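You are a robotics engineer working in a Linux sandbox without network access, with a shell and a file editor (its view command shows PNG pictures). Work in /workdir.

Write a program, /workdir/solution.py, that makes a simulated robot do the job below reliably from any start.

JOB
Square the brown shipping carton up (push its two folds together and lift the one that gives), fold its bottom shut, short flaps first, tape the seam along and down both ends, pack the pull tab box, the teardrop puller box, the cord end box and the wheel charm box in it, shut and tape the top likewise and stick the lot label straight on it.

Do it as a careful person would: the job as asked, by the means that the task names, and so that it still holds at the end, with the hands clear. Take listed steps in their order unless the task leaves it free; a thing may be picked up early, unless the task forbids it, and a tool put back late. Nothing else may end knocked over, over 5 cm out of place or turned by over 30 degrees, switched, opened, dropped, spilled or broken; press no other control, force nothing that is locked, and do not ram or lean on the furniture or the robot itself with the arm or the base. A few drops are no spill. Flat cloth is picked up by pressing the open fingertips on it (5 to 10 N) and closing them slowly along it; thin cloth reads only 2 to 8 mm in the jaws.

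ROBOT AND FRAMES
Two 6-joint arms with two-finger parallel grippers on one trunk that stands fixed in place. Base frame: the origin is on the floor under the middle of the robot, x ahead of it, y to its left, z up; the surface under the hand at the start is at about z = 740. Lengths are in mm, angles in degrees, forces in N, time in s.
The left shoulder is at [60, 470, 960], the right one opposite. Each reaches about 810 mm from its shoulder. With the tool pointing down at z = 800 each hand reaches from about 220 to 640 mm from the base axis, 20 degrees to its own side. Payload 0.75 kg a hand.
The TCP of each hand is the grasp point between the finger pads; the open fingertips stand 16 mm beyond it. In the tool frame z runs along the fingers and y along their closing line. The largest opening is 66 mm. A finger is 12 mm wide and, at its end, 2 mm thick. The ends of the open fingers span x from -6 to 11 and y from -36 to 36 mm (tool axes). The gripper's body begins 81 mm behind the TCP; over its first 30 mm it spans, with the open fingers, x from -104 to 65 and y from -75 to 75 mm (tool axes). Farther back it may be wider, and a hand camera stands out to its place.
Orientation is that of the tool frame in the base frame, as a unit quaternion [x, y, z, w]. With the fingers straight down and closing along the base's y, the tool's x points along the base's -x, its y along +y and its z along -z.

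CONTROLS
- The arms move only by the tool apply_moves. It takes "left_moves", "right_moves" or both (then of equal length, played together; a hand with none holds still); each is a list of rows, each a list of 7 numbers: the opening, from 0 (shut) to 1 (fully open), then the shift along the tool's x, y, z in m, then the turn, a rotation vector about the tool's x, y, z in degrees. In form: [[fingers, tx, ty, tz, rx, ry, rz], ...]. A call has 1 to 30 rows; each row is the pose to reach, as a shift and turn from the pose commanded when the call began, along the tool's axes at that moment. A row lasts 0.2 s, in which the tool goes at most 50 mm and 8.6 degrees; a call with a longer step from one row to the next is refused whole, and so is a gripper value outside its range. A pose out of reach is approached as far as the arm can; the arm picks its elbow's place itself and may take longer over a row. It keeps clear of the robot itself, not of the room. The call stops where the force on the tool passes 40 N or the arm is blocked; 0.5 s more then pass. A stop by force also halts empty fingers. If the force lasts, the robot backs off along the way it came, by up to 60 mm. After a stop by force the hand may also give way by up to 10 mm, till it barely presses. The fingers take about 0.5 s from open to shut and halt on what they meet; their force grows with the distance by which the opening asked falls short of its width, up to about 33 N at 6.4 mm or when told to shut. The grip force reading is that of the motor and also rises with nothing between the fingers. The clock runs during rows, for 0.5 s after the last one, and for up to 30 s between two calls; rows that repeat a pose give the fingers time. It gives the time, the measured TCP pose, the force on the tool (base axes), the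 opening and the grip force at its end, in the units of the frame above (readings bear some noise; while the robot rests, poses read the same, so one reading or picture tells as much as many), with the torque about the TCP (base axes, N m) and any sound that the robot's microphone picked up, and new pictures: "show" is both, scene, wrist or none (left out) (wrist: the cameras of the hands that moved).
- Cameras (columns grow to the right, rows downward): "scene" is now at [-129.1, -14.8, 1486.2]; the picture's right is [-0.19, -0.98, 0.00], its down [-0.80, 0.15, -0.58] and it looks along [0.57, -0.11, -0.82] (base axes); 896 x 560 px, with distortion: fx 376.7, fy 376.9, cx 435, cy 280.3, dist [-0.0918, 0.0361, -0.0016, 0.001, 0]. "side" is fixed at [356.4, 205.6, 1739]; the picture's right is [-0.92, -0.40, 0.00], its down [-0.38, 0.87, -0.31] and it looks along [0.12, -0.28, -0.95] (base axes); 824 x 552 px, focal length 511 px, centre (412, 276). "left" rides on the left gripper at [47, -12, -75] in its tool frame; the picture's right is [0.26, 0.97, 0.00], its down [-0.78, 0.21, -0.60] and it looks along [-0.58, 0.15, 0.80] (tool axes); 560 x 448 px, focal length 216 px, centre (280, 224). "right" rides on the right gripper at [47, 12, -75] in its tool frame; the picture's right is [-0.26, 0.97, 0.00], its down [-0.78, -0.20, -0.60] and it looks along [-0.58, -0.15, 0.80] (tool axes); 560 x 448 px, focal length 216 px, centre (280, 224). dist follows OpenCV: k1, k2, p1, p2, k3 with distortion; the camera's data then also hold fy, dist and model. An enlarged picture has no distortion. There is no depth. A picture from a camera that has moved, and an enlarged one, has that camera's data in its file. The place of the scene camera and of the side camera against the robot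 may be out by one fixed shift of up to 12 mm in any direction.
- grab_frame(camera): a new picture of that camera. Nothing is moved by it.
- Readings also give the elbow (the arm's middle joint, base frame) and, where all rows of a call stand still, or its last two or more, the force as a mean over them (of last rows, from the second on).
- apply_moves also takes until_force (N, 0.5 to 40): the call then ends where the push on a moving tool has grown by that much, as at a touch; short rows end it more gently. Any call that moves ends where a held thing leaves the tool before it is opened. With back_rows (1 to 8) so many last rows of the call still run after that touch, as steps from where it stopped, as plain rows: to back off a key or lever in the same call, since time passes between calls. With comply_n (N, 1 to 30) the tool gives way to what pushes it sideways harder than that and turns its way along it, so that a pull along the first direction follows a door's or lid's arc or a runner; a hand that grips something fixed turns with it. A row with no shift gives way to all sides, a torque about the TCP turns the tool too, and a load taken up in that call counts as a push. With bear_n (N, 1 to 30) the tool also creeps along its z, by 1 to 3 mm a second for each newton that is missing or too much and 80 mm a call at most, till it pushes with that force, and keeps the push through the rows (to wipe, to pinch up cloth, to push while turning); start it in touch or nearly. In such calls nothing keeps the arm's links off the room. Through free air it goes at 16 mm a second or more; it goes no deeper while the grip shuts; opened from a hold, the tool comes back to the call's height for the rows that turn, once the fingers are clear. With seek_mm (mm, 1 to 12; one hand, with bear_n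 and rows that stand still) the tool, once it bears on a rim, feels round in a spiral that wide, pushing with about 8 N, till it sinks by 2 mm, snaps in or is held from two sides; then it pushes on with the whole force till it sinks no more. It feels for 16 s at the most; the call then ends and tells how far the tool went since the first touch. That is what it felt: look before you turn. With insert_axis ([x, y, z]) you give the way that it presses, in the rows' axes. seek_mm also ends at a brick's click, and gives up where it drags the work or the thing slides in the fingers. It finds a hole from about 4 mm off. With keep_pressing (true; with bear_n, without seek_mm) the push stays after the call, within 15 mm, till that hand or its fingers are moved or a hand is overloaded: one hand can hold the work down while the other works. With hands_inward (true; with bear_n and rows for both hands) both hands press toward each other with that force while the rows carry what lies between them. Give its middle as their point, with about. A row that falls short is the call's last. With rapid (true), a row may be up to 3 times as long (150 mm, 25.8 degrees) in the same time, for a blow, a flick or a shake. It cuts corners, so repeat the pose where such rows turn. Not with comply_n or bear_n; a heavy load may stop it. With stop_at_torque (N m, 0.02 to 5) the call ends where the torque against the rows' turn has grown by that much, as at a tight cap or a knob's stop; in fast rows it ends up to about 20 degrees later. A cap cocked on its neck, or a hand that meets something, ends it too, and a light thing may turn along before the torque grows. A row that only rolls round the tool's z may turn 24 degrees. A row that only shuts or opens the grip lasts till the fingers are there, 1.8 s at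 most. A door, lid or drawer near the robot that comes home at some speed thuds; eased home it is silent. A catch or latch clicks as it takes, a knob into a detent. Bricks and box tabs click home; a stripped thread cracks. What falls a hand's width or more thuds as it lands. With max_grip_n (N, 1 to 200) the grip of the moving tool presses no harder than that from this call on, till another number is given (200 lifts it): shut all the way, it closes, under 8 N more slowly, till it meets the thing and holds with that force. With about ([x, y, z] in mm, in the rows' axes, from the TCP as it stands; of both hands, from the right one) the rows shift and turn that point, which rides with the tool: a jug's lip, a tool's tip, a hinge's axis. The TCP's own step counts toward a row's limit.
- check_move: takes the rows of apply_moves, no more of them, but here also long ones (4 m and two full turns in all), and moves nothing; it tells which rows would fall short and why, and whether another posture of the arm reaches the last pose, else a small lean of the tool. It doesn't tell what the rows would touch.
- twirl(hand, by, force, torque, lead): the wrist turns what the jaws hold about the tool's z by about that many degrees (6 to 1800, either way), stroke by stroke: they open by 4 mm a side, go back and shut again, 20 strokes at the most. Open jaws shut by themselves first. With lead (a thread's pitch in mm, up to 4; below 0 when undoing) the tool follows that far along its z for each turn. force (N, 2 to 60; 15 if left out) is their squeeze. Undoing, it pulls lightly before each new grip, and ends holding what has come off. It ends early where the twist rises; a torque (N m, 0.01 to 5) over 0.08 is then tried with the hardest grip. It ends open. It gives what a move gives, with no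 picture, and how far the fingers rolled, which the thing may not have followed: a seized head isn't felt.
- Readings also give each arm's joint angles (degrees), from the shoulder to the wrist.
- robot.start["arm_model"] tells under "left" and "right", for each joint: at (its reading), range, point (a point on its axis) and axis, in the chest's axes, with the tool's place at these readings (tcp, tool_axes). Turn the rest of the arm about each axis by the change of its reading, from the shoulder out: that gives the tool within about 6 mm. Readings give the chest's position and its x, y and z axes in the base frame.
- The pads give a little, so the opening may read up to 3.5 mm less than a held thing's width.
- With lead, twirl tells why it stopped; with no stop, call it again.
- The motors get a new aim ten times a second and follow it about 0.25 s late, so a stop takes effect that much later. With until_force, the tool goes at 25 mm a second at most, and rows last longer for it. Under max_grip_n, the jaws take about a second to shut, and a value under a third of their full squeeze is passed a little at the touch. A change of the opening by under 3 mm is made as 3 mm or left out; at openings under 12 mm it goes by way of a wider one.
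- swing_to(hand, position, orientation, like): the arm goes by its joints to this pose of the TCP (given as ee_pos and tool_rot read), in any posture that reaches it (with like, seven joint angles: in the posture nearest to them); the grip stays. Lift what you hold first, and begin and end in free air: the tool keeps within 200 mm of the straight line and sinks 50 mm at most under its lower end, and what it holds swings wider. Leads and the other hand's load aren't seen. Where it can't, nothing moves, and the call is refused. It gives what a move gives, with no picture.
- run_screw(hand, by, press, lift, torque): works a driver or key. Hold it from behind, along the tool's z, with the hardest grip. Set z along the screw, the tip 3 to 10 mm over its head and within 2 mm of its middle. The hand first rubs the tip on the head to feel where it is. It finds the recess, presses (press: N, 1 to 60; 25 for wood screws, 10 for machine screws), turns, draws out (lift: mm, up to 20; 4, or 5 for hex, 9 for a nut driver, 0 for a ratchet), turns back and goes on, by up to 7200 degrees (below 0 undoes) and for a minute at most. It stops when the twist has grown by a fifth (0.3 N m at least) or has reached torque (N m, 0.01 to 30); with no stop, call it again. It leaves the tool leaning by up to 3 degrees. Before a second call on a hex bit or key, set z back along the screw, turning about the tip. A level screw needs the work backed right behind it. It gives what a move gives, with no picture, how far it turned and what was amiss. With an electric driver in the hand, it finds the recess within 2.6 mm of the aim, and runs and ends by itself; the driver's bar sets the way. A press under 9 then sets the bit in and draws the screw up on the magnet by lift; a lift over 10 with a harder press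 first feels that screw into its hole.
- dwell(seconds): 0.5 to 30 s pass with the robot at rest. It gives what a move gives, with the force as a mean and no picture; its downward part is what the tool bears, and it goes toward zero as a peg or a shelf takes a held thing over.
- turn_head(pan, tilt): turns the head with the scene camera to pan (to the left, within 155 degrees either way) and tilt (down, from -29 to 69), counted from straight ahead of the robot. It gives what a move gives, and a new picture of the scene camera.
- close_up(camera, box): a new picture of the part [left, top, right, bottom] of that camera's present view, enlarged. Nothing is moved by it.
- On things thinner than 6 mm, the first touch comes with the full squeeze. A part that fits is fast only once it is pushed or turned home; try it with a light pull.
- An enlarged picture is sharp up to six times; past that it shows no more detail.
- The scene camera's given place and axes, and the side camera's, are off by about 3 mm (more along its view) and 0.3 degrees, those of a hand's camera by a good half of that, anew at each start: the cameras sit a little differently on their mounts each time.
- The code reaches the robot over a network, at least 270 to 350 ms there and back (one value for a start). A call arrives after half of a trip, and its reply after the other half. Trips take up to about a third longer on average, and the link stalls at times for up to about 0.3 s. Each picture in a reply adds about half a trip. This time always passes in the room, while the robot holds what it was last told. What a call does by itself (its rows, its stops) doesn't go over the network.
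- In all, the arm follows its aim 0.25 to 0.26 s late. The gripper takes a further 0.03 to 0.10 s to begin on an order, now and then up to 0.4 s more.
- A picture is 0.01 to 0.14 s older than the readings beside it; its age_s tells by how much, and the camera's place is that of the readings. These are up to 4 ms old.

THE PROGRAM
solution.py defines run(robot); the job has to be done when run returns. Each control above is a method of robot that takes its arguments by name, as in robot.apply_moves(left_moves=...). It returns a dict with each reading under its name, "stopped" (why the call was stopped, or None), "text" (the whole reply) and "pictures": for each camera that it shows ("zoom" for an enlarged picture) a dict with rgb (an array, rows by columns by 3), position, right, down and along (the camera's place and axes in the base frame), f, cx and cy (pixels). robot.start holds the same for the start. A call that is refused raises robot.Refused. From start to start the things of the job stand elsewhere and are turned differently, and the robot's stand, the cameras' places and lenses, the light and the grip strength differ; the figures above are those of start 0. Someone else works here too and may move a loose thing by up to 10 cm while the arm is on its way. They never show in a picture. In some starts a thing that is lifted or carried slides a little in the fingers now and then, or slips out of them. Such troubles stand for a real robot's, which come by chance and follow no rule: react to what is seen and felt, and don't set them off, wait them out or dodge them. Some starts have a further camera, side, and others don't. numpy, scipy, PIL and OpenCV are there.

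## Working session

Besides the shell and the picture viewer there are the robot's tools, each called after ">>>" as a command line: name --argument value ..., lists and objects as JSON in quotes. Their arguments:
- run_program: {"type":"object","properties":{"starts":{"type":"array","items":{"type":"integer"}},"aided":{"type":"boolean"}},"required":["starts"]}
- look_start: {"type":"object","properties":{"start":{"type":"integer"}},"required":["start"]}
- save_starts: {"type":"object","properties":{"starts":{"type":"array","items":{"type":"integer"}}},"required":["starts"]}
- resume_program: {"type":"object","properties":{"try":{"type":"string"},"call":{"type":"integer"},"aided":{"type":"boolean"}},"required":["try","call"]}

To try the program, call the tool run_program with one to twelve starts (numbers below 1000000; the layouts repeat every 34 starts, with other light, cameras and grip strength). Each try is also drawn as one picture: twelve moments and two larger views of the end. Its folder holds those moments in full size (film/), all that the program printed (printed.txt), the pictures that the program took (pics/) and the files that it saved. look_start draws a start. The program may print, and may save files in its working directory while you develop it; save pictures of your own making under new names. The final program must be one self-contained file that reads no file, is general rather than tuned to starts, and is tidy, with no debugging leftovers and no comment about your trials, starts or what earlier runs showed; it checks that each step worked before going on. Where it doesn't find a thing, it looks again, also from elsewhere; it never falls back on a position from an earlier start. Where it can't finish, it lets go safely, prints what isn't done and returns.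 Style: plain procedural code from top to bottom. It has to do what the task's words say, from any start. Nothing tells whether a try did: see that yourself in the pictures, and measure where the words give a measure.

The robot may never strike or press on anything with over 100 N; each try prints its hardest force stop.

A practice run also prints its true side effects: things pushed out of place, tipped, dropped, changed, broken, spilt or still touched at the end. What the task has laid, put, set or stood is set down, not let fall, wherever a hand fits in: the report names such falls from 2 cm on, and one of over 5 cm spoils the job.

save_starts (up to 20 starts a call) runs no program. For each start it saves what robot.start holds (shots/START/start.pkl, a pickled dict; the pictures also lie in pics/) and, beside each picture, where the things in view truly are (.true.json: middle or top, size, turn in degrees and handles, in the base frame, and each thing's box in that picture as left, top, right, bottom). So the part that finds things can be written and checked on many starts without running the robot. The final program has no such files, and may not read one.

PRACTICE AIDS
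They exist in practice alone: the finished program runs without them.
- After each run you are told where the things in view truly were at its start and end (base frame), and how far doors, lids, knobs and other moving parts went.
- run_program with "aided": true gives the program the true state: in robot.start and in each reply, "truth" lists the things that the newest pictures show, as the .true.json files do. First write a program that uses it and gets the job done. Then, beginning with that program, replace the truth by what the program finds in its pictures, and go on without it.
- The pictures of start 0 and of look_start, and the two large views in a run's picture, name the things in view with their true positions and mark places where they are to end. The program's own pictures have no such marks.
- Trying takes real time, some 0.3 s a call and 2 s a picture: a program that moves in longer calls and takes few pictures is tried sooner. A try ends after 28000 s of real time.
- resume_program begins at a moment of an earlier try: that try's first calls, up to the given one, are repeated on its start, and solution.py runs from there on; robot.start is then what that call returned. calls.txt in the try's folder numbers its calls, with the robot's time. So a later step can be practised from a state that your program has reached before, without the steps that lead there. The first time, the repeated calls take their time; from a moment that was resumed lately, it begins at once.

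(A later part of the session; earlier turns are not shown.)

>>> run_program --starts '[34,35,36,39,40,41,42,44,46,47,48,49]' --aided true

```text
start 34: the program ran to its end; ended at 562 s after 351 calls; force stops 2, the hardest at 40 N; side effects: none; picture: runs/090_start34/film.png
truly, at the start (base frame, mm): pull tab box middle [416.0, 33.0, 757.0], turned -2.0 degrees; brown shipping carton inside top [486.0, -168.0, 818.0], turned -94.0 degrees; teardrop puller box middle [402.0, 156.0, 757.0], turned -176.0 degrees; cord end box middle [527.0, 40.0, 757.0], turned -67.0 degrees; wheel charm box middle [536.0, 160.0, 757.0], turned 7.0 degrees; lot label middle [645.0, 87.0, 815.0], turned -95.0 degrees; brown shipping carton left bottom flap middle [448.0, -130.0, 748.0], turned to 0.0 degrees (shut 90.0, open 0.0); label feeder middle [671.0, 84.0, 777.0], turned -95.0 degrees; brown shipping carton front bottom flap middle [442.0, -165.0, 742.0], turned to 0.0 degrees (shut 90.0, open 0.0); brown shipping carton back bottom flap middle [431.0, -314.0, 751.0], turned to 0.0 degrees (shut 90.0, open 0.0); brown shipping carton left wall middle [528.0, -136.0, 748.0], turned to 2.0 degrees (shut 90.0, open 0.0); brown shipping carton right bottom flap middle [432.0, -349.0, 744.0], turned to -0.0 degrees (shut 90.0, open 0.0); brown shipping carton back wall middle [514.0, -320.0, 751.0], turned to 178.0 degrees (shut 90.0, open 0.0); brown shipping carton left top flap middle [608.0, -142.0, 748.0], turned to 0.0 degrees (shut 90.0, open 0.0); brown shipping carton front top flap middle [609.0, -177.0, 742.0], turned to 0.0 degrees (shut 90.0, open 0.0)
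truly, at the end (base frame, mm): brown shipping carton middle [458.0, -71.0, 742.0], turned -137.0 degrees; pull tab box middle [466.0, 291.0, 757.0], turned -90.0 degrees; brown shipping carton inside top [431.0, -42.0, 818.0], turned -137.0 degrees; teardrop puller box middle [389.0, 293.0, 757.0], turned 90.0 degrees; cord end box middle [542.0, 290.0, 757.0], turned -90.0 degrees; wheel charm box middle [314.0, 294.0, 757.0], turned 89.0 degrees; lot label middle [645.0, 87.0, 815.0], turned -95.0 degrees; brown shipping carton left bottom flap middle [468.0, 49.0, 816.0], turned to -0.3 degrees (shut 90.0, open 0.0); brown shipping carton left wall middle [523.0, -9.0, 816.0], turned to 72.5 degrees (shut 90.0, open 0.0); brown shipping carton back wall middle [425.0, -102.0, 889.0], turned to 107.5 degrees (shut 90.0, open 0.0); brown shipping carton back bottom flap middle [368.0, -41.0, 889.0], turned to -0.4 degrees (shut 90.0, open 0.0); brown shipping carton back top flap middle [483.0, -163.0, 889.0], turned to 0.1 degrees (shut 90.0, open 0.0); brown shipping carton front bottom flap middle [400.0, -10.0, 744.0], turned to 3.2 degrees (shut 90.0, open 0.0); brown shipping carton right wall middle [360.0, -163.0, 815.0], turned to 72.5 degrees (shut 90.0, open 0.0); brown shipping carton right bottom flap middle [305.0, -105.0, 814.0], turned to -1.2 degrees (shut 90.0, open 0.0); brown shipping carton right top flap middle [415.0, -221.0, 814.0], turned to -0.4 degrees (shut 90.0, open 0.0)
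truly, parts that move: brown shipping carton left bottom flap turns from 90 (shut) to 0 (open) degrees: 0 at the start, -1.2 to 2.3 on the way, -0.3 at the end; brown shipping carton front bottom flap turns from 90 (shut) to 0 (open) degrees: 0 at the start, -0.1 to 10.1 on the way, 3.2 at the end; brown shipping carton back bottom flap turns from 90 (shut) to 0 (open) degrees: 0 at the start, -0.4 to 0 on the way, -0.4 at the end; brown shipping carton left wall turns from 90 (shut) to 0 (open) degrees: 2 at the start, 2 to 134.7 on the way, 72.5 at the end; brown shipping carton right bottom flap turns from 90 (shut) to 0 (open) degrees: -0 at the start, -1.3 to -0 on the way, -1.2 at the end; brown shipping carton back wall turns from 90 (shut) to 0 (open) degrees: 178 at the start, 45 to 178 on the way, 107.5 at the end; brown shipping carton left top flap turns from 90 (shut) to 0 (open) degrees: 0 at the start, 0 to 1.3 on the way, 1.3 at the end; brown shipping carton front top flap turns from 90 (shut) to 0 (open) degrees: 0 at the start, 0 to 0.9 on the way, 0.9 at the end
TROUBLE the carton was moved ['attempt:1614', 'square_carton:2038', 'require:347']

start 35: the program ran to its end; ended at 1507 s after 924 calls; force stops 0; side effects: none; picture: runs/090_start35/film.png
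truly, at the start (base frame, mm): brown shipping carton middle [424.0, -117.0, 742.0], turned -65.0 degrees; pull tab box middle [371.0, 111.0, 757.0], turned 29.0 degrees; brown shipping carton inside top [388.0, -134.0, 818.0], turned -65.0 degrees; teardrop puller box middle [426.0, 251.0, 757.0], turned 34.0 degrees; cord end box middle [487.0, 95.0, 757.0], turned 179.0 degrees; wheel charm box middle [551.0, 195.0, 757.0], turned 112.0 degrees; lot label middle [654.0, 119.0, 815.0], turned -78.0 degrees; brown shipping carton left bottom flap middle [337.0, -119.0, 748.0], turned to 0.0 degrees (shut 90.0, open 0.0); brown shipping carton front bottom flap middle [348.0, -152.0, 742.0], turned to 0.0 degrees (shut 90.0, open 0.0); brown shipping carton left wall middle [409.0, -85.0, 748.0], turned to 2.0 degrees (shut 90.0, open 0.0); brown shipping carton back bottom flap middle [413.0, -288.0, 751.0], turned to 0.0 degrees (shut 90.0, open 0.0); brown shipping carton left top flap middle [482.0, -51.0, 748.0], turned to 0.0 degrees (shut 90.0, open 0.0); brown shipping carton front top flap middle [500.0, -81.0, 742.0], turned to 0.0 degrees (shut 90.0, open 0.0); brown shipping carton back wall middle [488.0, -252.0, 751.0], turned to 178.0 degrees (shut 90.0, open 0.0); brown shipping carton back top flap middle [564.0, -216.0, 751.0], turned to 0.0 degrees (shut 90.0, open 0.0); label feeder middle [679.0, 125.0, 777.0], turned -78.0 degrees
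truly, at the end (base frame, mm): brown shipping carton middle [457.0, -63.0, 787.0], turned -70.0 degrees; pull tab box middle [369.0, -32.0, 764.0], turned 20.0 degrees; brown shipping carton inside top [384.0, -89.0, 748.0], turned -70.0 degrees; teardrop puller box middle [388.0, -96.0, 760.0], turned 20.0 degrees; cord end box middle [364.0, -32.0, 798.0], turned -160.0 degrees; wheel charm box middle [386.0, -95.0, 794.0], turned -160.0 degrees; lot label middle [415.0, -86.0, 835.0], turned -160.0 degrees; red tape gun middle [494.0, -502.0, 769.0], turned 21.0 degrees
truly, parts that move: brown shipping carton left bottom flap turns from 90 (shut) to 0 (open) degrees: 0 at the start, 0 to 90 on the way, 89.7 at the end; brown shipping carton front bottom flap turns from 90 (shut) to 0 (open) degrees: 0 at the start, -0.2 to 90.3 on the way, 90 at the end; brown shipping carton left wall turns from 90 (shut) to 0 (open) degrees: 2 at the start, 2 to 134.9 on the way, 88.4 at the end; brown shipping carton back bottom flap turns from 90 (shut) to 0 (open) degrees: 0 at the start, -8.7 to 90.3 on the way, 90 at the end; brown shipping carton left top flap turns from 90 (shut) to 0 (open) degrees: 0 at the start, 0 to 91.9 on the way, 89.9 at the end; brown shipping carton front top flap turns from 90 (shut) to 0 (open) degrees: 0 at the start, -0.4 to 90.4 on the way, 90.3 at the end; brown shipping carton back wall turns from 90 (shut) to 0 (open) degrees: 178 at the start, 45 to 178 on the way, 91.6 at the end; brown shipping carton back top flap turns from 90 (shut) to 0 (open) degrees: 0 at the start, -2.1 to 90.4 on the way, 90 at the end

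start 36: the program ran to its end; ended at 482 s after 311 calls; force stops 1, the hardest at 40 N; side effects: none; picture: runs/090_start36/film.png
truly, at the start (base frame, mm): brown shipping carton middle [468.0, -109.0, 742.0], turned -87.0 degrees; pull tab box middle [315.0, 72.0, 757.0], turned -138.0 degrees; brown shipping carton inside top [428.0, -111.0, 818.0], turned -87.0 degrees; teardrop puller box middle [348.0, 219.0, 757.0], turned 128.0 degrees; cord end box middle [469.0, 131.0, 757.0], turned 65.0 degrees; wheel charm box middle [507.0, 257.0, 757.0], turned 115.0 degrees; lot label middle [592.0, 98.0, 815.0], turned -74.0 degrees; brown shipping carton left bottom flap middle [386.0, -78.0, 748.0], turned to 0.0 degrees (shut 90.0, open 0.0); brown shipping carton front bottom flap middle [384.0, -113.0, 742.0], turned to 0.0 degrees (shut 90.0, open 0.0); brown shipping carton left wall middle [466.0, -73.0, 748.0], turned to 2.0 degrees (shut 90.0, open 0.0); brown shipping carton left top flap middle [546.0, -69.0, 748.0], turned to 0.0 degrees (shut 90.0, open 0.0); brown shipping carton back bottom flap middle [393.0, -263.0, 751.0], turned to 0.0 degrees (shut 90.0, open 0.0); brown shipping carton front top flap middle [552.0, -104.0, 742.0], turned to 0.0 degrees (shut 90.0, open 0.0); brown shipping carton back wall middle [476.0, -258.0, 751.0], turned to 178.0 degrees (shut 90.0, open 0.0); label feeder middle [617.0, 105.0, 777.0], turned -74.0 degrees; brown shipping carton back top flap middle [560.0, -253.0, 751.0], turned to 0.0 degrees (shut 90.0, open 0.0)
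truly, at the end (base frame, mm): brown shipping carton middle [455.0, -98.0, 742.0], turned -122.0 degrees; pull tab box middle [373.0, 410.0, 757.0], turned -90.0 degrees; brown shipping carton inside top [421.0, -77.0, 818.0], turned -122.0 degrees; teardrop puller box middle [374.0, 289.0, 757.0], turned 89.0 degrees; cord end box middle [452.0, 295.0, 757.0], turned 89.0 degrees; wheel charm box middle [289.0, 342.0, 757.0], turned -90.0 degrees; lot label middle [592.0, 98.0, 815.0], turned -74.0 degrees; red tape gun middle [461.0, -533.0, 769.0], turned 16.0 degrees; brown shipping carton right wall middle [383.0, -211.0, 815.0], turned to 72.8 degrees (shut 90.0, open 0.0); brown shipping carton right top flap middle [451.0, -254.0, 815.0], turned to 0.9 degrees (shut 90.0, open 0.0); brown shipping carton right bottom flap middle [316.0, -169.0, 815.0], turned to -0.0 degrees (shut 90.0, open 0.0); brown shipping carton back wall middle [431.0, -136.0, 889.0], turned to 107.2 degrees (shut 90.0, open 0.0); brown shipping carton back top flap middle [502.0, -181.0, 889.0], turned to 0.0 degrees (shut 90.0, open 0.0); brown shipping carton back bottom flap middle [360.0, -91.0, 890.0], turned to -1.2 degrees (shut 90.0, open 0.0)
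truly, parts that move: brown shipping carton left bottom flap turns from 90 (shut) to 0 (open) degrees: 0 at the start, -1.1 to 0.1 on the way, -1.1 at the end; brown shipping carton front bottom flap turns from 90 (shut) to 0 (open) degrees: 0 at the start, -0.1 to 8.9 on the way, 2.4 at the end; brown shipping carton left wall turns from 90 (shut) to 0 (open) degrees: 2 at the start, 2 to 110.5 on the way, 72.8 at the end; brown shipping carton left top flap turns from 90 (shut) to 0 (open) degrees: 0 at the start, 0 to 0 on the way, 0 at the end; brown shipping carton back bottom flap turns from 90 (shut) to 0 (open) degrees: 0 at the start, -1.2 to 0 on the way, -1.2 at the end; brown shipping carton front top flap turns from 90 (shut) to 0 (open) degrees: 0 at the start, 0 to 0.1 on the way, 0 at the end; brown shipping carton back wall turns from 90 (shut) to 0 (open) degrees: 178 at the start, 45 to 178 on the way, 107.2 at the end; brown shipping carton back top flap turns from 90 (shut) to 0 (open) degrees: 0 at the start, 0 to 0 on the way, 0 at the end
TROUBLE the carton does not look as it should ['attempt:1614', 'square_carton:2025', 'see_carton:903', 'require:347']

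start 39: the program ran to its end; ended at 1511 s after 904 calls; force stops 0; side effects: none; picture: runs/090_start39/film.png
truly, at the start (base frame, mm): brown shipping carton middle [339.0, -191.0, 742.0], turned -52.0 degrees; pull tab box middle [335.0, 49.0, 757.0], turned -3.0 degrees; brown shipping carton inside top [307.0, -215.0, 818.0], turned -52.0 degrees; teardrop puller box middle [306.0, 149.0, 757.0], turned -74.0 degrees; cord end box middle [457.0, 86.0, 757.0], turned 179.0 degrees; wheel charm box middle [434.0, 183.0, 757.0], turned -87.0 degrees; lot label middle [554.0, 115.0, 815.0], turned -90.0 degrees; brown shipping carton left wall middle [317.0, -163.0, 748.0], turned to 2.0 degrees (shut 90.0, open 0.0); brown shipping carton left top flap middle [381.0, -114.0, 748.0], turned to 0.0 degrees (shut 90.0, open 0.0); brown shipping carton front top flap middle [405.0, -140.0, 742.0], turned to 0.0 degrees (shut 90.0, open 0.0); brown shipping carton left bottom flap middle [254.0, -212.0, 748.0], turned to 0.0 degrees (shut 90.0, open 0.0); brown shipping carton front bottom flap middle [272.0, -242.0, 742.0], turned to 0.0 degrees (shut 90.0, open 0.0); label feeder middle [580.0, 115.0, 777.0], turned -90.0 degrees; brown shipping carton back wall middle [430.0, -309.0, 751.0], turned to 178.0 degrees (shut 90.0, open 0.0); brown shipping carton back top flap middle [497.0, -258.0, 751.0], turned to 0.0 degrees (shut 90.0, open 0.0); brown shipping carton back bottom flap middle [364.0, -361.0, 751.0], turned to 0.0 degrees (shut 90.0, open 0.0)
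truly, at the end (base frame, mm): brown shipping carton middle [458.0, -63.0, 787.0], turned -69.0 degrees; pull tab box middle [370.0, -28.0, 764.0], turned 22.0 degrees; teardrop puller box middle [392.0, -91.0, 760.0], turned -157.0 degrees; cord end box middle [367.0, -29.0, 798.0], turned -158.0 degrees; wheel charm box middle [390.0, -94.0, 794.0], turned 22.0 degrees; lot label middle [411.0, -95.0, 838.0], turned -167.0 degrees; red tape gun middle [404.0, -579.0, 769.0], turned 23.0 degrees
truly, parts that move: brown shipping carton left wall turns from 90 (shut) to 0 (open) degrees: 2 at the start, 2 to 134.1 on the way, 88.3 at the end; brown shipping carton left top flap turns from 90 (shut) to 0 (open) degrees: 0 at the start, 0 to 90 on the way, 90 at the end; brown shipping carton front top flap turns from 90 (shut) to 0 (open) degrees: 0 at the start, -0.2 to 90.3 on the way, 90.3 at the end; brown shipping carton left bottom flap turns from 90 (shut) to 0 (open) degrees: 0 at the start, 0 to 90 on the way, 89.7 at the end; brown shipping carton front bottom flap turns from 90 (shut) to 0 (open) degrees: 0 at the start, -0.3 to 90.3 on the way, 90 at the end; brown shipping carton back wall turns from 90 (shut) to 0 (open) degrees: 178 at the start, 45 to 178 on the way, 91.7 at the end; brown shipping carton back top flap turns from 90 (shut) to 0 (open) degrees: 0 at the start, -3.1 to 90.3 on the way, 89.8 at the end; brown shipping carton back bottom flap turns from 90 (shut) to 0 (open) degrees: 0 at the start, -8.5 to 90.3 on the way, 90 at the end
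TROUBLE the label was not found ['attempt:1614', 'label_carton:1565', 'take_label:1523', 'hover:872']

start 40: the program ran to its end; ended at 1442 s after 870 calls; force stops 0; side effects: none; picture: runs/090_start40/film.png
truly, at the start (base frame, mm): brown shipping carton middle [370.0, -240.0, 742.0], turned -90.0 degrees; pull tab box middle [265.0, -31.0, 757.0], turned 176.0 degrees; brown shipping carton inside top [330.0, -240.0, 818.0], turned -90.0 degrees; teardrop puller box middle [265.0, 91.0, 757.0], turned -38.0 degrees; cord end box middle [458.0, -63.0, 757.0], turned 121.0 degrees; wheel charm box middle [423.0, 71.0, 757.0], turned -21.0 degrees; lot label middle [554.0, 15.0, 815.0], turned -90.0 degrees; label feeder middle [580.0, 15.0, 777.0], turned -90.0 degrees; brown shipping carton left bottom flap middle [290.0, -205.0, 748.0], turned to 0.0 degrees (shut 90.0, open 0.0); brown shipping carton left wall middle [370.0, -205.0, 748.0], turned to 2.0 degrees (shut 90.0, open 0.0); brown shipping carton front bottom flap middle [286.0, -240.0, 742.0], turned to 0.0 degrees (shut 90.0, open 0.0); brown shipping carton left top flap middle [450.0, -205.0, 748.0], turned to 0.0 degrees (shut 90.0, open 0.0); brown shipping carton front top flap middle [454.0, -240.0, 742.0], turned to 0.0 degrees (shut 90.0, open 0.0); brown shipping carton back bottom flap middle [286.0, -390.0, 751.0], turned to 0.0 degrees (shut 90.0, open 0.0); brown shipping carton back wall middle [370.0, -390.0, 751.0], turned to 178.0 degrees (shut 90.0, open 0.0); brown shipping carton back top flap middle [454.0, -390.0, 751.0], turned to 0.0 degrees (shut 90.0, open 0.0)
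truly, at the end (base frame, mm): brown shipping carton middle [460.0, -171.0, 787.0], turned -85.0 degrees; pull tab box middle [382.0, -114.0, 764.0], turned 3.0 degrees; brown shipping carton inside top [384.0, -178.0, 748.0], turned -85.0 degrees; teardrop puller box middle [387.0, -180.0, 760.0], turned 3.0 degrees; cord end box middle [377.0, -111.0, 798.0], turned -178.0 degrees; wheel charm box middle [387.0, -178.0, 794.0], turned 2.0 degrees; lot label middle [413.0, -176.0, 835.0], turned -175.0 degrees; red tape gun middle [408.0, -637.0, 769.0], turned 12.0 degrees; brown shipping carton right top flap middle [390.0, -251.0, 829.0], turned to 89.9 degrees (shut 90.0, open 0.0); brown shipping carton right wall middle [393.0, -290.0, 787.0], turned to 89.8 degrees (shut 90.0, open 0.0); brown shipping carton back top flap middle [345.0, -182.0, 833.0], turned to 90.0 degrees (shut 90.0, open 0.0); brown shipping carton back wall middle [307.0, -185.0, 787.0], turned to 90.2 degrees (shut 90.0, open 0.0); brown shipping carton right bottom flap middle [390.0, -251.0, 745.0], turned to 89.7 degrees (shut 90.0, open 0.0)
truly, parts that move: brown shipping carton left bottom flap turns from 90 (shut) to 0 (open) degrees: 0 at the start, 0 to 90 on the way, 89.7 at the end; brown shipping carton left wall turns from 90 (shut) to 0 (open) degrees: 2 at the start, 2 to 114.4 on the way, 89.8 at the end; brown shipping carton front bottom flap turns from 90 (shut) to 0 (open) degrees: 0 at the start, -1.5 to 90.3 on the way, 90 at the end; brown shipping carton left top flap turns from 90 (shut) to 0 (open) degrees: 0 at the start, 0 to 90.1 on the way, 89.9 at the end; brown shipping carton front top flap turns from 90 (shut) to 0 (open) degrees: 0 at the start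, 0 to 90.3 on the way, 90.2 at the end; brown shipping carton back bottom flap turns from 90 (shut) to 0 (open) degrees: 0 at the start, -9.1 to 90.3 on the way, 90 at the end; brown shipping carton back wall turns from 90 (shut) to 0 (open) degrees: 178 at the start, 45 to 178 on the way, 90.2 at the end; brown shipping carton back top flap turns from 90 (shut) to 0 (open) degrees: 0 at the start, -2.6 to 90.3 on the way, 90 at the end

start 41: the program ran to its end; ended at 1990 s after 1237 calls; force stops 0; side effects: lot carton front top is still touched; tape gun is still touched; picture: runs/090_start41/film.png
truly, at the start (base frame, mm): brown shipping carton middle [398.0, -153.0, 742.0], turned -88.0 degrees; pull tab box middle [299.0, 46.0, 757.0], turned 104.0 degrees; brown shipping carton inside top [358.0, -154.0, 818.0], turned -88.0 degrees; teardrop puller box middle [347.0, 200.0, 757.0], turned 77.0 degrees; cord end box middle [428.0, 30.0, 757.0], turned 150.0 degrees; wheel charm box middle [456.0, 200.0, 757.0], turned 15.0 degrees; lot label middle [575.0, 96.0, 815.0], turned -77.0 degrees; brown shipping carton left bottom flap middle [317.0, -121.0, 748.0], turned to 0.0 degrees (shut 90.0, open 0.0); brown shipping carton left wall middle [397.0, -117.0, 748.0], turned to 2.0 degrees (shut 90.0, open 0.0); brown shipping carton front bottom flap middle [314.0, -156.0, 742.0], turned to 0.0 degrees (shut 90.0, open 0.0); brown shipping carton left top flap middle [477.0, -114.0, 748.0], turned to 0.0 degrees (shut 90.0, open 0.0); brown shipping carton front top flap middle [482.0, -149.0, 742.0], turned to 0.0 degrees (shut 90.0, open 0.0); brown shipping carton back bottom flap middle [320.0, -306.0, 751.0], turned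 to 0.0 degrees (shut 90.0, open 0.0); brown shipping carton back wall middle [404.0, -302.0, 751.0], turned to 178.0 degrees (shut 90.0, open 0.0); brown shipping carton back top flap middle [488.0, -299.0, 751.0], turned to 0.0 degrees (shut 90.0, open 0.0); label feeder middle [601.0, 102.0, 777.0], turned -77.0 degrees
truly, at the end (base frame, mm): brown shipping carton middle [451.0, -68.0, 787.0], turned -70.0 degrees; pull tab box middle [364.0, -32.0, 764.0], turned -159.0 degrees; brown shipping carton inside top [379.0, -94.0, 748.0], turned -70.0 degrees; teardrop puller box middle [383.0, -94.0, 760.0], turned -160.0 degrees; cord end box middle [358.0, -32.0, 798.0], turned -161.0 degrees; wheel charm box middle [383.0, -93.0, 794.0], turned 20.0 degrees; lot label middle [575.0, 96.0, 815.0], turned -77.0 degrees; red tape gun middle [329.0, 106.0, 977.0], turned -76.0 degrees; brown shipping carton left top flap middle [355.0, -25.0, 829.0], turned to 90.0 degrees (shut 90.0, open 0.0); brown shipping carton front top flap middle [415.0, -81.0, 833.0], turned to 90.3 degrees (shut 90.0, open 0.0); brown shipping carton left wall middle [341.0, 11.0, 787.0], turned to 89.4 degrees (shut 90.0, open 0.0); brown shipping carton left bottom flap middle [355.0, -25.0, 745.0], turned to 89.7 degrees (shut 90.0, open 0.0); brown shipping carton back top flap middle [343.0, -108.0, 833.0], turned to 90.0 degrees (shut 90.0, open 0.0); brown shipping carton front bottom flap middle [415.0, -81.0, 742.0], turned to 90.0 degrees (shut 90.0, open 0.0); brown shipping carton right top flap middle [404.0, -164.0, 828.0], turned to 91.0 degrees (shut 90.0, open 0.0); brown shipping carton back bottom flap middle [343.0, -108.0, 742.0], turned to 90.0 degrees (shut 90.0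, open 0.0)
truly, parts that move: brown shipping carton left bottom flap turns from 90 (shut) to 0 (open) degrees: 0 at the start, 0 to 90.6 on the way, 89.7 at the end; brown shipping carton left wall turns from 90 (shut) to 0 (open) degrees: 2 at the start, 2 to 134.4 on the way, 89.4 at the end; brown shipping carton front bottom flap turns from 90 (shut) to 0 (open) degrees: 0 at the start, -0.4 to 90.3 on the way, 90 at the end; brown shipping carton left top flap turns from 90 (shut) to 0 (open) degrees: 0 at the start, 0 to 90.1 on the way, 90 at the end; brown shipping carton front top flap turns from 90 (shut) to 0 (open) degrees: 0 at the start, -0.6 to 90.3 on the way, 90.3 at the end; brown shipping carton back bottom flap turns from 90 (shut) to 0 (open) degrees: 0 at the start, -8.7 to 90.3 on the way, 90 at the end; brown shipping carton back wall turns from 90 (shut) to 0 (open) degrees: 178 at the start, 45 to 178 on the way, 90.5 at the end; brown shipping carton back top flap turns from 90 (shut) to 0 (open) degrees: 0 at the start, -1.6 to 90.4 on the way, 90 at the end
TROUBLE a pose was out of reach ['attempt:1614', 'tape_up:1385', 'tape_seam:1361', 'tape_wall:1316']

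start 42: the program ran to its end; ended at 1766 s after 1007 calls; force stops 3, the hardest at 40 N; side effects: none; picture: runs/090_start42/film.png
truly, at the start (base frame, mm): brown shipping carton middle [405.0, -196.0, 742.0], turned -58.0 degrees; pull tab box middle [333.0, 5.0, 757.0], turned -171.0 degrees; brown shipping carton inside top [371.0, -217.0, 818.0], turned -58.0 degrees; teardrop puller box middle [308.0, 161.0, 757.0], turned -13.0 degrees; cord end box middle [475.0, 34.0, 757.0], turned 89.0 degrees; wheel charm box middle [480.0, 148.0, 757.0], turned 38.0 degrees; lot label middle [604.0, 70.0, 815.0], turned -87.0 degrees; brown shipping carton left bottom flap middle [318.0, -209.0, 748.0], turned to 0.0 degrees (shut 90.0, open 0.0); brown shipping carton left wall middle [386.0, -167.0, 748.0], turned to 2.0 degrees (shut 90.0, open 0.0); brown shipping carton front bottom flap middle [334.0, -241.0, 742.0], turned to 0.0 degrees (shut 90.0, open 0.0); brown shipping carton left top flap middle [454.0, -124.0, 748.0], turned to 0.0 degrees (shut 90.0, open 0.0); brown shipping carton front top flap middle [476.0, -152.0, 742.0], turned to 0.0 degrees (shut 90.0, open 0.0); brown shipping carton back bottom flap middle [413.0, -368.0, 751.0], turned to 0.0 degrees (shut 90.0, open 0.0); brown shipping carton back wall middle [484.0, -324.0, 751.0], turned to 178.0 degrees (shut 90.0, open 0.0); brown shipping carton back top flap middle [555.0, -279.0, 751.0], turned to 0.0 degrees (shut 90.0, open 0.0); label feeder middle [630.0, 71.0, 777.0], turned -87.0 degrees
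truly, at the end (base frame, mm): brown shipping carton middle [462.0, -117.0, 787.0], turned -85.0 degrees; pull tab box middle [384.0, -64.0, 764.0], turned -171.0 degrees; teardrop puller box middle [389.0, -131.0, 760.0], turned 5.0 degrees; cord end box middle [380.0, -64.0, 798.0], turned -173.0 degrees; wheel charm box middle [387.0, -131.0, 794.0], turned 4.0 degrees; lot label middle [416.0, -133.0, 835.0], turned -175.0 degrees; red tape gun middle [471.0, -628.0, 769.0], turned 6.0 degrees; brown shipping carton right wall middle [396.0, -238.0, 787.0], turned to 88.2 degrees (shut 90.0, open 0.0); brown shipping carton right top flap middle [391.0, -200.0, 829.0], turned to 89.9 degrees (shut 90.0, open 0.0)
truly, parts that move: brown shipping carton left bottom flap turns from 90 (shut) to 0 (open) degrees: 0 at the start, -1.3 to 90 on the way, 89.7 at the end; brown shipping carton left wall turns from 90 (shut) to 0 (open) degrees: 2 at the start, 2 to 134.6 on the way, 88.2 at the end; brown shipping carton front bottom flap turns from 90 (shut) to 0 (open) degrees: 0 at the start, -1.5 to 90.3 on the way, 90 at the end; brown shipping carton left top flap turns from 90 (shut) to 0 (open) degrees: 0 at the start, 0 to 90.4 on the way, 89.9 at the end; brown shipping carton front top flap turns from 90 (shut) to 0 (open) degrees: 0 at the start, 0 to 90.4 on the way, 90.2 at the end; brown shipping carton back bottom flap turns from 90 (shut) to 0 (open) degrees: 0 at the start, -7.9 to 90.3 on the way, 90 at the end; brown shipping carton back wall turns from 90 (shut) to 0 (open) degrees: 178 at the start, 45 to 178 on the way, 91.8 at the end; brown shipping carton back top flap turns from 90 (shut) to 0 (open) degrees: 0 at the start, -2.8 to 90.4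 on the way, 90.1 at the end

start 44: the program ran to its end; ended at 1523 s after 899 calls; force stops 0; side effects: tape gun is still touched; picture: runs/090_start44/film.png
truly, at the start (base frame, mm): brown shipping carton middle [524.0, -180.0, 742.0], turned -85.0 degrees; pull tab box middle [407.0, 35.0, 757.0], turned -114.0 degrees; brown shipping carton inside top [484.0, -183.0, 818.0], turned -85.0 degrees; teardrop puller box middle [388.0, 191.0, 757.0], turned 48.0 degrees; cord end box middle [549.0, 47.0, 757.0], turned -13.0 degrees; wheel charm box middle [547.0, 144.0, 757.0], turned 179.0 degrees; lot label middle [654.0, 115.0, 815.0], turned -90.0 degrees; brown shipping carton left bottom flap middle [441.0, -152.0, 748.0], turned to 0.0 degrees (shut 90.0, open 0.0); brown shipping carton front bottom flap middle [440.0, -187.0, 742.0], turned to 0.0 degrees (shut 90.0, open 0.0); brown shipping carton left wall middle [521.0, -145.0, 748.0], turned to 2.0 degrees (shut 90.0, open 0.0); brown shipping carton back bottom flap middle [453.0, -337.0, 751.0], turned to 0.0 degrees (shut 90.0, open 0.0); brown shipping carton back wall middle [537.0, -329.0, 751.0], turned to 178.0 degrees (shut 90.0, open 0.0); brown shipping carton left top flap middle [601.0, -138.0, 748.0], turned to 0.0 degrees (shut 90.0, open 0.0); brown shipping carton front top flap middle [607.0, -173.0, 742.0], turned to 0.0 degrees (shut 90.0, open 0.0); brown shipping carton back top flap middle [620.0, -322.0, 751.0], turned to 0.0 degrees (shut 90.0, open 0.0); label feeder middle [680.0, 115.0, 777.0], turned -90.0 degrees
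truly, at the end (base frame, mm): brown shipping carton middle [418.0, 26.0, 787.0], turned -64.0 degrees; pull tab box middle [323.0, 45.0, 764.0], turned 23.0 degrees; teardrop puller box middle [351.0, -15.0, 761.0], turned 24.0 degrees; cord end box middle [319.0, 48.0, 798.0], turned 22.0 degrees; wheel charm box middle [350.0, -11.0, 795.0], turned -156.0 degrees; lot label middle [654.0, 115.0, 815.0], turned -90.0 degrees; brown shipping carton left top flap middle [316.0, 60.0, 829.0], turned to 90.0 degrees (shut 90.0, open 0.0); red tape gun middle [282.0, 157.0, 979.0], turned -70.0 degrees; brown shipping carton front top flap middle [383.0, 10.0, 833.0], turned to 90.3 degrees (shut 90.0, open 0.0); brown shipping carton left wall middle [300.0, 95.0, 787.0], turned to 90.7 degrees (shut 90.0, open 0.0); brown shipping carton left bottom flap middle [316.0, 60.0, 745.0], turned to 89.7 degrees (shut 90.0, open 0.0); brown shipping carton back top flap middle [313.0, -22.0, 833.0], turned to 90.0 degrees (shut 90.0, open 0.0); brown shipping carton front bottom flap middle [383.0, 10.0, 742.0], turned to 90.1 degrees (shut 90.0, open 0.0); brown shipping carton right top flap middle [380.0, -72.0, 829.0], turned to 90.0 degrees (shut 90.0, open 0.0); brown shipping carton back bottom flap middle [313.0, -22.0, 742.0], turned to 90.1 degrees (shut 90.0, open 0.0); brown shipping carton back wall middle [278.0, -38.0, 787.0], turned to 89.3 degrees (shut 90.0, open 0.0)
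truly, parts that move: brown shipping carton left bottom flap turns from 90 (shut) to 0 (open) degrees: 0 at the start, 0 to 90 on the way, 89.7 at the end; brown shipping carton front bottom flap turns from 90 (shut) to 0 (open) degrees: 0 at the start, -0.4 to 90.3 on the way, 90.1 at the end; brown shipping carton left wall turns from 90 (shut) to 0 (open) degrees: 2 at the start, 2 to 134.5 on the way, 90.7 at the end; brown shipping carton back bottom flap turns from 90 (shut) to 0 (open) degrees: 0 at the start, -8.2 to 90.3 on the way, 90.1 at the end; brown shipping carton back wall turns from 90 (shut) to 0 (open) degrees: 178 at the start, 45 to 178 on the way, 89.3 at the end; brown shipping carton left top flap turns from 90 (shut) to 0 (open) degrees: 0 at the start, 0 to 90.2 on the way, 90 at the end; brown shipping carton front top flap turns from 90 (shut) to 0 (open) degrees: 0 at the start, 0 to 90.3 on the way, 90.3 at the end; brown shipping carton back top flap turns from 90 (shut) to 0 (open) degrees: 0 at the start, -3.2 to 90.3 on the way, 90 at the end
TROUBLE a pose was out of reach ['attempt:1614', 'tape_up:1385', 'tape_seam:1361', 'tape_wall:1316']

start 46: the program ran to its end; ended at 525 s after 326 calls; force stops 2, the hardest at 40 N; side effects: lot carton front bottom is still touched; lot carton back bottom is still touched; picture: runs/090_start46/film.png
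truly, at the start (base frame, mm): pull tab box middle [364.0, 106.0, 757.0], turned 28.0 degrees; brown shipping carton inside top [450.0, -115.0, 818.0], turned -116.0 degrees; teardrop puller box middle [399.0, 221.0, 757.0], turned -42.0 degrees; cord end box middle [513.0, 79.0, 757.0], turned 103.0 degrees; wheel charm box middle [497.0, 215.0, 757.0], turned 95.0 degrees; lot label middle [645.0, 171.0, 815.0], turned -101.0 degrees; brown shipping carton back bottom flap middle [345.0, -231.0, 751.0], turned to 0.0 degrees (shut 90.0, open 0.0); brown shipping carton front bottom flap middle [410.0, -96.0, 742.0], turned to 0.0 degrees (shut 90.0, open 0.0); brown shipping carton left bottom flap middle [429.0, -66.0, 748.0], turned to 0.0 degrees (shut 90.0, open 0.0); brown shipping carton back wall middle [420.0, -267.0, 751.0], turned to 178.0 degrees (shut 90.0, open 0.0); brown shipping carton left wall middle [501.0, -101.0, 748.0], turned to 2.0 degrees (shut 90.0, open 0.0); brown shipping carton back top flap middle [496.0, -304.0, 751.0], turned to 0.0 degrees (shut 90.0, open 0.0); brown shipping carton front top flap middle [561.0, -169.0, 742.0], turned to 0.0 degrees (shut 90.0, open 0.0); brown shipping carton left top flap middle [573.0, -136.0, 748.0], turned to 0.0 degrees (shut 90.0, open 0.0); label feeder middle [670.0, 166.0, 777.0], turned -101.0 degrees
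truly, at the end (base frame, mm): brown shipping carton middle [436.0, -21.0, 742.0], turned -146.0 degrees; pull tab box middle [399.0, 291.0, 757.0], turned -89.0 degrees; brown shipping carton inside top [414.0, 11.0, 819.0], turned -146.0 degrees; teardrop puller box middle [316.0, 291.0, 757.0], turned 91.0 degrees; cord end box middle [399.0, 407.0, 757.0], turned 91.0 degrees; wheel charm box middle [315.0, 411.0, 757.0], turned 91.0 degrees; lot label middle [645.0, 171.0, 815.0], turned -101.0 degrees; brown shipping carton front bottom flap middle [389.0, 48.0, 742.0], turned to -0.7 degrees (shut 90.0, open 0.0); brown shipping carton right bottom flap middle [342.0, 11.0, 800.0], turned to -0.0 degrees (shut 90.0, open 0.0); brown shipping carton right wall middle [387.0, -55.0, 799.0], turned to 133.5 degrees (shut 90.0, open 0.0); brown shipping carton back bottom flap middle [475.0, 106.0, 857.0], turned to -3.2 degrees (shut 90.0, open 0.0); brown shipping carton right top flap middle [432.0, -121.0, 799.0], turned to 0.2 degrees (shut 90.0, open 0.0); brown shipping carton left bottom flap middle [527.0, 137.0, 797.0], turned to -1.3 degrees (shut 90.0, open 0.0); brown shipping carton back wall middle [522.0, 37.0, 854.0], turned to 46.5 degrees (shut 90.0, open 0.0); brown shipping carton front top flap middle [484.0, -90.0, 742.0], turned to 0.9 degrees (shut 90.0, open 0.0); brown shipping carton left wall middle [572.0, 70.0, 797.0], turned to 133.5 degrees (shut 90.0, open 0.0)
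truly, parts that move: brown shipping carton back bottom flap turns from 90 (shut) to 0 (open) degrees: 0 at the start, -8.6 to 0 on the way, -3.2 at the end; brown shipping carton front bottom flap turns from 90 (shut) to 0 (open) degrees: 0 at the start, -0.7 to 9.9 on the way, -0.7 at the end; brown shipping carton left bottom flap turns from 90 (shut) to 0 (open) degrees: 0 at the start, -1.3 to 0 on the way, -1.3 at the end; brown shipping carton back wall turns from 90 (shut) to 0 (open) degrees: 178 at the start, 45 to 178 on the way, 46.5 at the end; brown shipping carton left wall turns from 90 (shut) to 0 (open) degrees: 2 at the start, 2 to 133.5 on the way, 133.5 at the end; brown shipping carton back top flap turns from 90 (shut) to 0 (open) degrees: 0 at the start, 0 to 0 on the way, 0 at the end; brown shipping carton front top flap turns from 90 (shut) to 0 (open) degrees: 0 at the start, 0 to 1 on the way, 0.9 at the end; brown shipping carton left top flap turns from 90 (shut) to 0 (open) degrees: 0 at the start, -0.1 to 0 on the way, -0 at the end
TROUBLE the carton caught on the hand ['attempt:1614', 'square_carton:2076', 'require:347']

start 47: the program ran to its end; ended at 1584 s after 942 calls; force stops 1, the hardest at 40 N; side effects: none; picture: runs/090_start47/film.png
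truly, at the start (base frame, mm): pull tab box middle [385.0, 95.0, 757.0], turned -46.0 degrees; brown shipping carton inside top [430.0, -90.0, 818.0], turned -90.0 degrees; teardrop puller box middle [341.0, 233.0, 757.0], turned 49.0 degrees; cord end box middle [520.0, 128.0, 757.0], turned 124.0 degrees; wheel charm box middle [510.0, 220.0, 757.0], turned 2.0 degrees; lot label middle [654.0, 165.0, 815.0], turned -90.0 degrees; brown shipping carton left bottom flap middle [390.0, -55.0, 748.0], turned to 0.0 degrees (shut 90.0, open 0.0); brown shipping carton front bottom flap middle [386.0, -90.0, 742.0], turned to 0.0 degrees (shut 90.0, open 0.0); brown shipping carton left wall middle [470.0, -55.0, 748.0], turned to 2.0 degrees (shut 90.0, open 0.0); brown shipping carton back bottom flap middle [386.0, -240.0, 751.0], turned to 0.0 degrees (shut 90.0, open 0.0); brown shipping carton back wall middle [470.0, -240.0, 751.0], turned to 178.0 degrees (shut 90.0, open 0.0); brown shipping carton left top flap middle [550.0, -55.0, 748.0], turned to 0.0 degrees (shut 90.0, open 0.0); brown shipping carton front top flap middle [554.0, -90.0, 742.0], turned to 0.0 degrees (shut 90.0, open 0.0); brown shipping carton back top flap middle [554.0, -240.0, 751.0], turned to 0.0 degrees (shut 90.0, open 0.0)
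truly, at the end (base frame, mm): brown shipping carton middle [451.0, -66.0, 787.0], turned -71.0 degrees; pull tab box middle [361.0, -32.0, 764.0], turned 22.0 degrees; teardrop puller box middle [379.0, -95.0, 760.0], turned 19.0 degrees; cord end box middle [362.0, -30.0, 798.0], turned -164.0 degrees; wheel charm box middle [382.0, -94.0, 794.0], turned 18.0 degrees; lot label middle [408.0, -87.0, 835.0], turned -160.0 degrees; red tape gun middle [504.0, -487.0, 769.0], turned 12.0 degrees
truly, parts that move: brown shipping carton left bottom flap turns from 90 (shut) to 0 (open) degrees: 0 at the start, -0.1 to 90 on the way, 89.7 at the end; brown shipping carton front bottom flap turns from 90 (shut) to 0 (open) degrees: 0 at the start, -1.6 to 90.3 on the way, 90 at the end; brown shipping carton left wall turns from 90 (shut) to 0 (open) degrees: 2 at the start, 2 to 134.3 on the way, 88.5 at the end; brown shipping carton back bottom flap turns from 90 (shut) to 0 (open) degrees: 0 at the start, -8.5 to 90.3 on the way, 90 at the end; brown shipping carton back wall turns from 90 (shut) to 0 (open) degrees: 178 at the start, 45.5 to 178 on the way, 91.5 at the end; brown shipping carton left top flap turns from 90 (shut) to 0 (open) degrees: 0 at the start, 0 to 90.6 on the way, 89.9 at the end; brown shipping carton front top flap turns from 90 (shut) to 0 (open) degrees: 0 at the start, -0.2 to 90.3 on the way, 90.3 at the end; brown shipping carton back top flap turns from 90 (shut) to 0 (open) degrees: 0 at the start, -3.3 to 90.3 on the way, 90.1 at the end

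start 48: the program ran to its end; ended at 978 s after 603 calls; force stops 0; side effects: lot carton back bottom is still touched; lot carton front bottom is still touched; tape gun is still touched; picture: runs/090_start48/film.png
truly, at the start (base frame, mm): pull tab box middle [385.0, 60.0, 757.0], turned 3.0 degrees; brown shipping carton inside top [430.0, -140.0, 818.0], turned -90.0 degrees; teardrop puller box middle [352.0, 154.0, 757.0], turned 47.0 degrees; cord end box middle [494.0, 36.0, 757.0], turned -54.0 degrees; wheel charm box middle [534.0, 161.0, 757.0], turned 47.0 degrees; lot label middle [654.0, 115.0, 815.0], turned -90.0 degrees; brown shipping carton left bottom flap middle [390.0, -105.0, 748.0], turned to 0.0 degrees (shut 90.0, open 0.0); brown shipping carton front bottom flap middle [386.0, -140.0, 742.0], turned to 0.0 degrees (shut 90.0, open 0.0); brown shipping carton left wall middle [470.0, -105.0, 748.0], turned to 2.0 degrees (shut 90.0, open 0.0); brown shipping carton back bottom flap middle [386.0, -290.0, 751.0], turned to 0.0 degrees (shut 90.0, open 0.0); brown shipping carton back wall middle [470.0, -290.0, 751.0], turned to 178.0 degrees (shut 90.0, open 0.0); brown shipping carton left top flap middle [550.0, -105.0, 748.0], turned to 0.0 degrees (shut 90.0, open 0.0); brown shipping carton front top flap middle [554.0, -140.0, 742.0], turned to 0.0 degrees (shut 90.0, open 0.0); brown shipping carton back top flap middle [554.0, -290.0, 751.0], turned to 0.0 degrees (shut 90.0, open 0.0)
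truly, at the end (base frame, mm): brown shipping carton middle [320.0, -136.0, 862.0], turned -63.0 degrees; pull tab box middle [480.0, 290.0, 757.0], turned -90.0 degrees; brown shipping carton inside top [389.0, -101.0, 902.0], turned -63.0 degrees; teardrop puller box middle [318.0, 292.0, 757.0], turned -90.0 degrees; cord end box middle [558.0, 287.0, 757.0], turned -90.0 degrees; wheel charm box middle [400.0, 290.0, 757.0], turned -90.0 degrees; lot label middle [654.0, 115.0, 815.0], turned -90.0 degrees; brown shipping carton left bottom flap middle [355.0, -36.0, 903.0], turned to 90.0 degrees (shut 90.0, open 0.0); brown shipping carton left wall middle [339.0, -2.0, 861.0], turned to 89.1 degrees (shut 90.0, open 0.0); red tape gun middle [445.0, -188.0, 1047.0], turned -72.0 degrees; brown shipping carton front bottom flap middle [354.0, -118.0, 907.0], turned to 90.3 degrees (shut 90.0, open 0.0); brown shipping carton back bottom flap middle [424.0, -85.0, 907.0], turned to 90.3 degrees (shut 90.0, open 0.0); brown shipping carton back wall middle [458.0, -68.0, 862.0], turned to 90.9 degrees (shut 90.0, open 0.0); brown shipping carton left top flap middle [339.0, -3.0, 781.0], turned to 0.0 degrees (shut 90.0, open 0.0); brown shipping carton right bottom flap middle [423.0, -167.0, 904.0], turned to 90.0 degrees (shut 90.0, open 0.0); brown shipping carton front top flap middle [321.0, -136.0, 778.0], turned to 0.9 degrees (shut 90.0, open 0.0)
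truly, parts that move: brown shipping carton left bottom flap turns from 90 (shut) to 0 (open) degrees: 0 at the start, 0 to 90 on the way, 90 at the end; brown shipping carton front bottom flap turns from 90 (shut) to 0 (open) degrees: 0 at the start, -0.3 to 90.3 on the way, 90.3 at the end; brown shipping carton left wall turns from 90 (shut) to 0 (open) degrees: 2 at the start, 2 to 134.6 on the way, 89.1 at the end; brown shipping carton back bottom flap turns from 90 (shut) to 0 (open) degrees: 0 at the start, -7.3 to 90.3 on the way, 90.3 at the end; brown shipping carton back wall turns from 90 (shut) to 0 (open) degrees: 178 at the start, 45.4 to 178 on the way, 90.9 at the end; brown shipping carton left top flap turns from 90 (shut) to 0 (open) degrees: 0 at the start, 0 to 0 on the way, 0 at the end; brown shipping carton front top flap turns from 90 (shut) to 0 (open) degrees: 0 at the start, -0.1 to 1.9 on the way, 0.9 at the end; brown shipping carton back top flap turns from 90 (shut) to 0 (open) degrees: 0 at the start, -0.1 to 9.5 on the way, -0.1 at the end
TROUBLE the tape did not stick on the seam ['attempt:1614', 'tape_up:1385', 'tape_seam:1349', 'require:347']

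start 49: the program ran to its end; ended at 799 s after 464 calls; force stops 0; side effects: lot carton is still touched; picture: runs/090_start49/film.png
truly, at the start (base frame, mm): pull tab box middle [480.0, 93.0, 757.0], turned 41.0 degrees; brown shipping carton inside top [469.0, -139.0, 818.0], turned -89.0 degrees; teardrop puller box middle [401.0, 250.0, 757.0], turned 9.0 degrees; cord end box middle [600.0, 81.0, 757.0], turned 79.0 degrees; wheel charm box middle [598.0, 253.0, 757.0], turned -102.0 degrees; lot label middle [704.0, 158.0, 815.0], turned -89.0 degrees; brown shipping carton left bottom flap middle [429.0, -105.0, 748.0], turned to 0.0 degrees (shut 90.0, open 0.0); brown shipping carton front bottom flap middle [425.0, -140.0, 742.0], turned to 0.0 degrees (shut 90.0, open 0.0); brown shipping carton left wall middle [508.0, -103.0, 748.0], turned to 2.0 degrees (shut 90.0, open 0.0); brown shipping carton back bottom flap middle [428.0, -290.0, 751.0], turned to 0.0 degrees (shut 90.0, open 0.0); brown shipping carton left top flap middle [588.0, -102.0, 748.0], turned to 0.0 degrees (shut 90.0, open 0.0); brown shipping carton back wall middle [512.0, -288.0, 751.0], turned to 178.0 degrees (shut 90.0, open 0.0)
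truly, at the end (base frame, mm): brown shipping carton middle [197.0, 88.0, 795.0], turned -90.0 degrees; pull tab box middle [368.0, 413.0, 757.0], turned -90.0 degrees; brown shipping carton inside top [245.0, 88.0, 867.0], turned -90.0 degrees; teardrop puller box middle [368.0, 289.0, 757.0], turned -90.0 degrees; cord end box middle [448.0, 294.0, 757.0], turned 90.0 degrees; wheel charm box middle [598.0, 253.0, 757.0], turned -102.0 degrees; lot label middle [704.0, 158.0, 815.0], turned -89.0 degrees; brown shipping carton left wall middle [264.0, 197.0, 832.0], turned to 87.5 degrees (shut 90.0, open 0.0); brown shipping carton left bottom flap middle [242.0, 159.0, 868.0], turned to 89.7 degrees (shut 90.0, open 0.0); brown shipping carton left top flap middle [302.0, 197.0, 762.0], turned to 0.2 degrees (shut 90.0, open 0.0)
truly, parts that move: brown shipping carton left bottom flap turns from 90 (shut) to 0 (open) degrees: 0 at the start, 0 to 90.1 on the way, 89.7 at the end; brown shipping carton front bottom flap turns from 90 (shut) to 0 (open) degrees: 0 at the start, -1.8 to 90.3 on the way, 89.2 at the end; brown shipping carton left wall turns from 90 (shut) to 0 (open) degrees: 2 at the start, 2 to 135 on the way, 87.5 at the end; brown shipping carton back bottom flap turns from 90 (shut) to 0 (open) degrees: 0 at the start, -8.6 to 90.4 on the way, 89.1 at the end; brown shipping carton left top flap turns from 90 (shut) to 0 (open) degrees: 0 at the start, -0.5 to 3.3 on the way, 0.2 at the end; brown shipping carton back wall turns from 90 (shut) to 0 (open) degrees: 178 at the start, 45 to 178 on the way, 92.5 at the end; brown shipping carton right bottom flap turns from 90 (shut) to 0 (open) degrees: -0 at the start, -0 to 156.6 on the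 way, 91.5 at the end; brown shipping carton back top flap turns from 90 (shut) to 0 (open) degrees: 0 at the start, 0 to 1.8 on the way, 1.3 at the end
TROUBLE the carton does not look as it should ['attempt:1614', 'tape_up:1383', 'hold_shut:1116', 'locate:1015']
```

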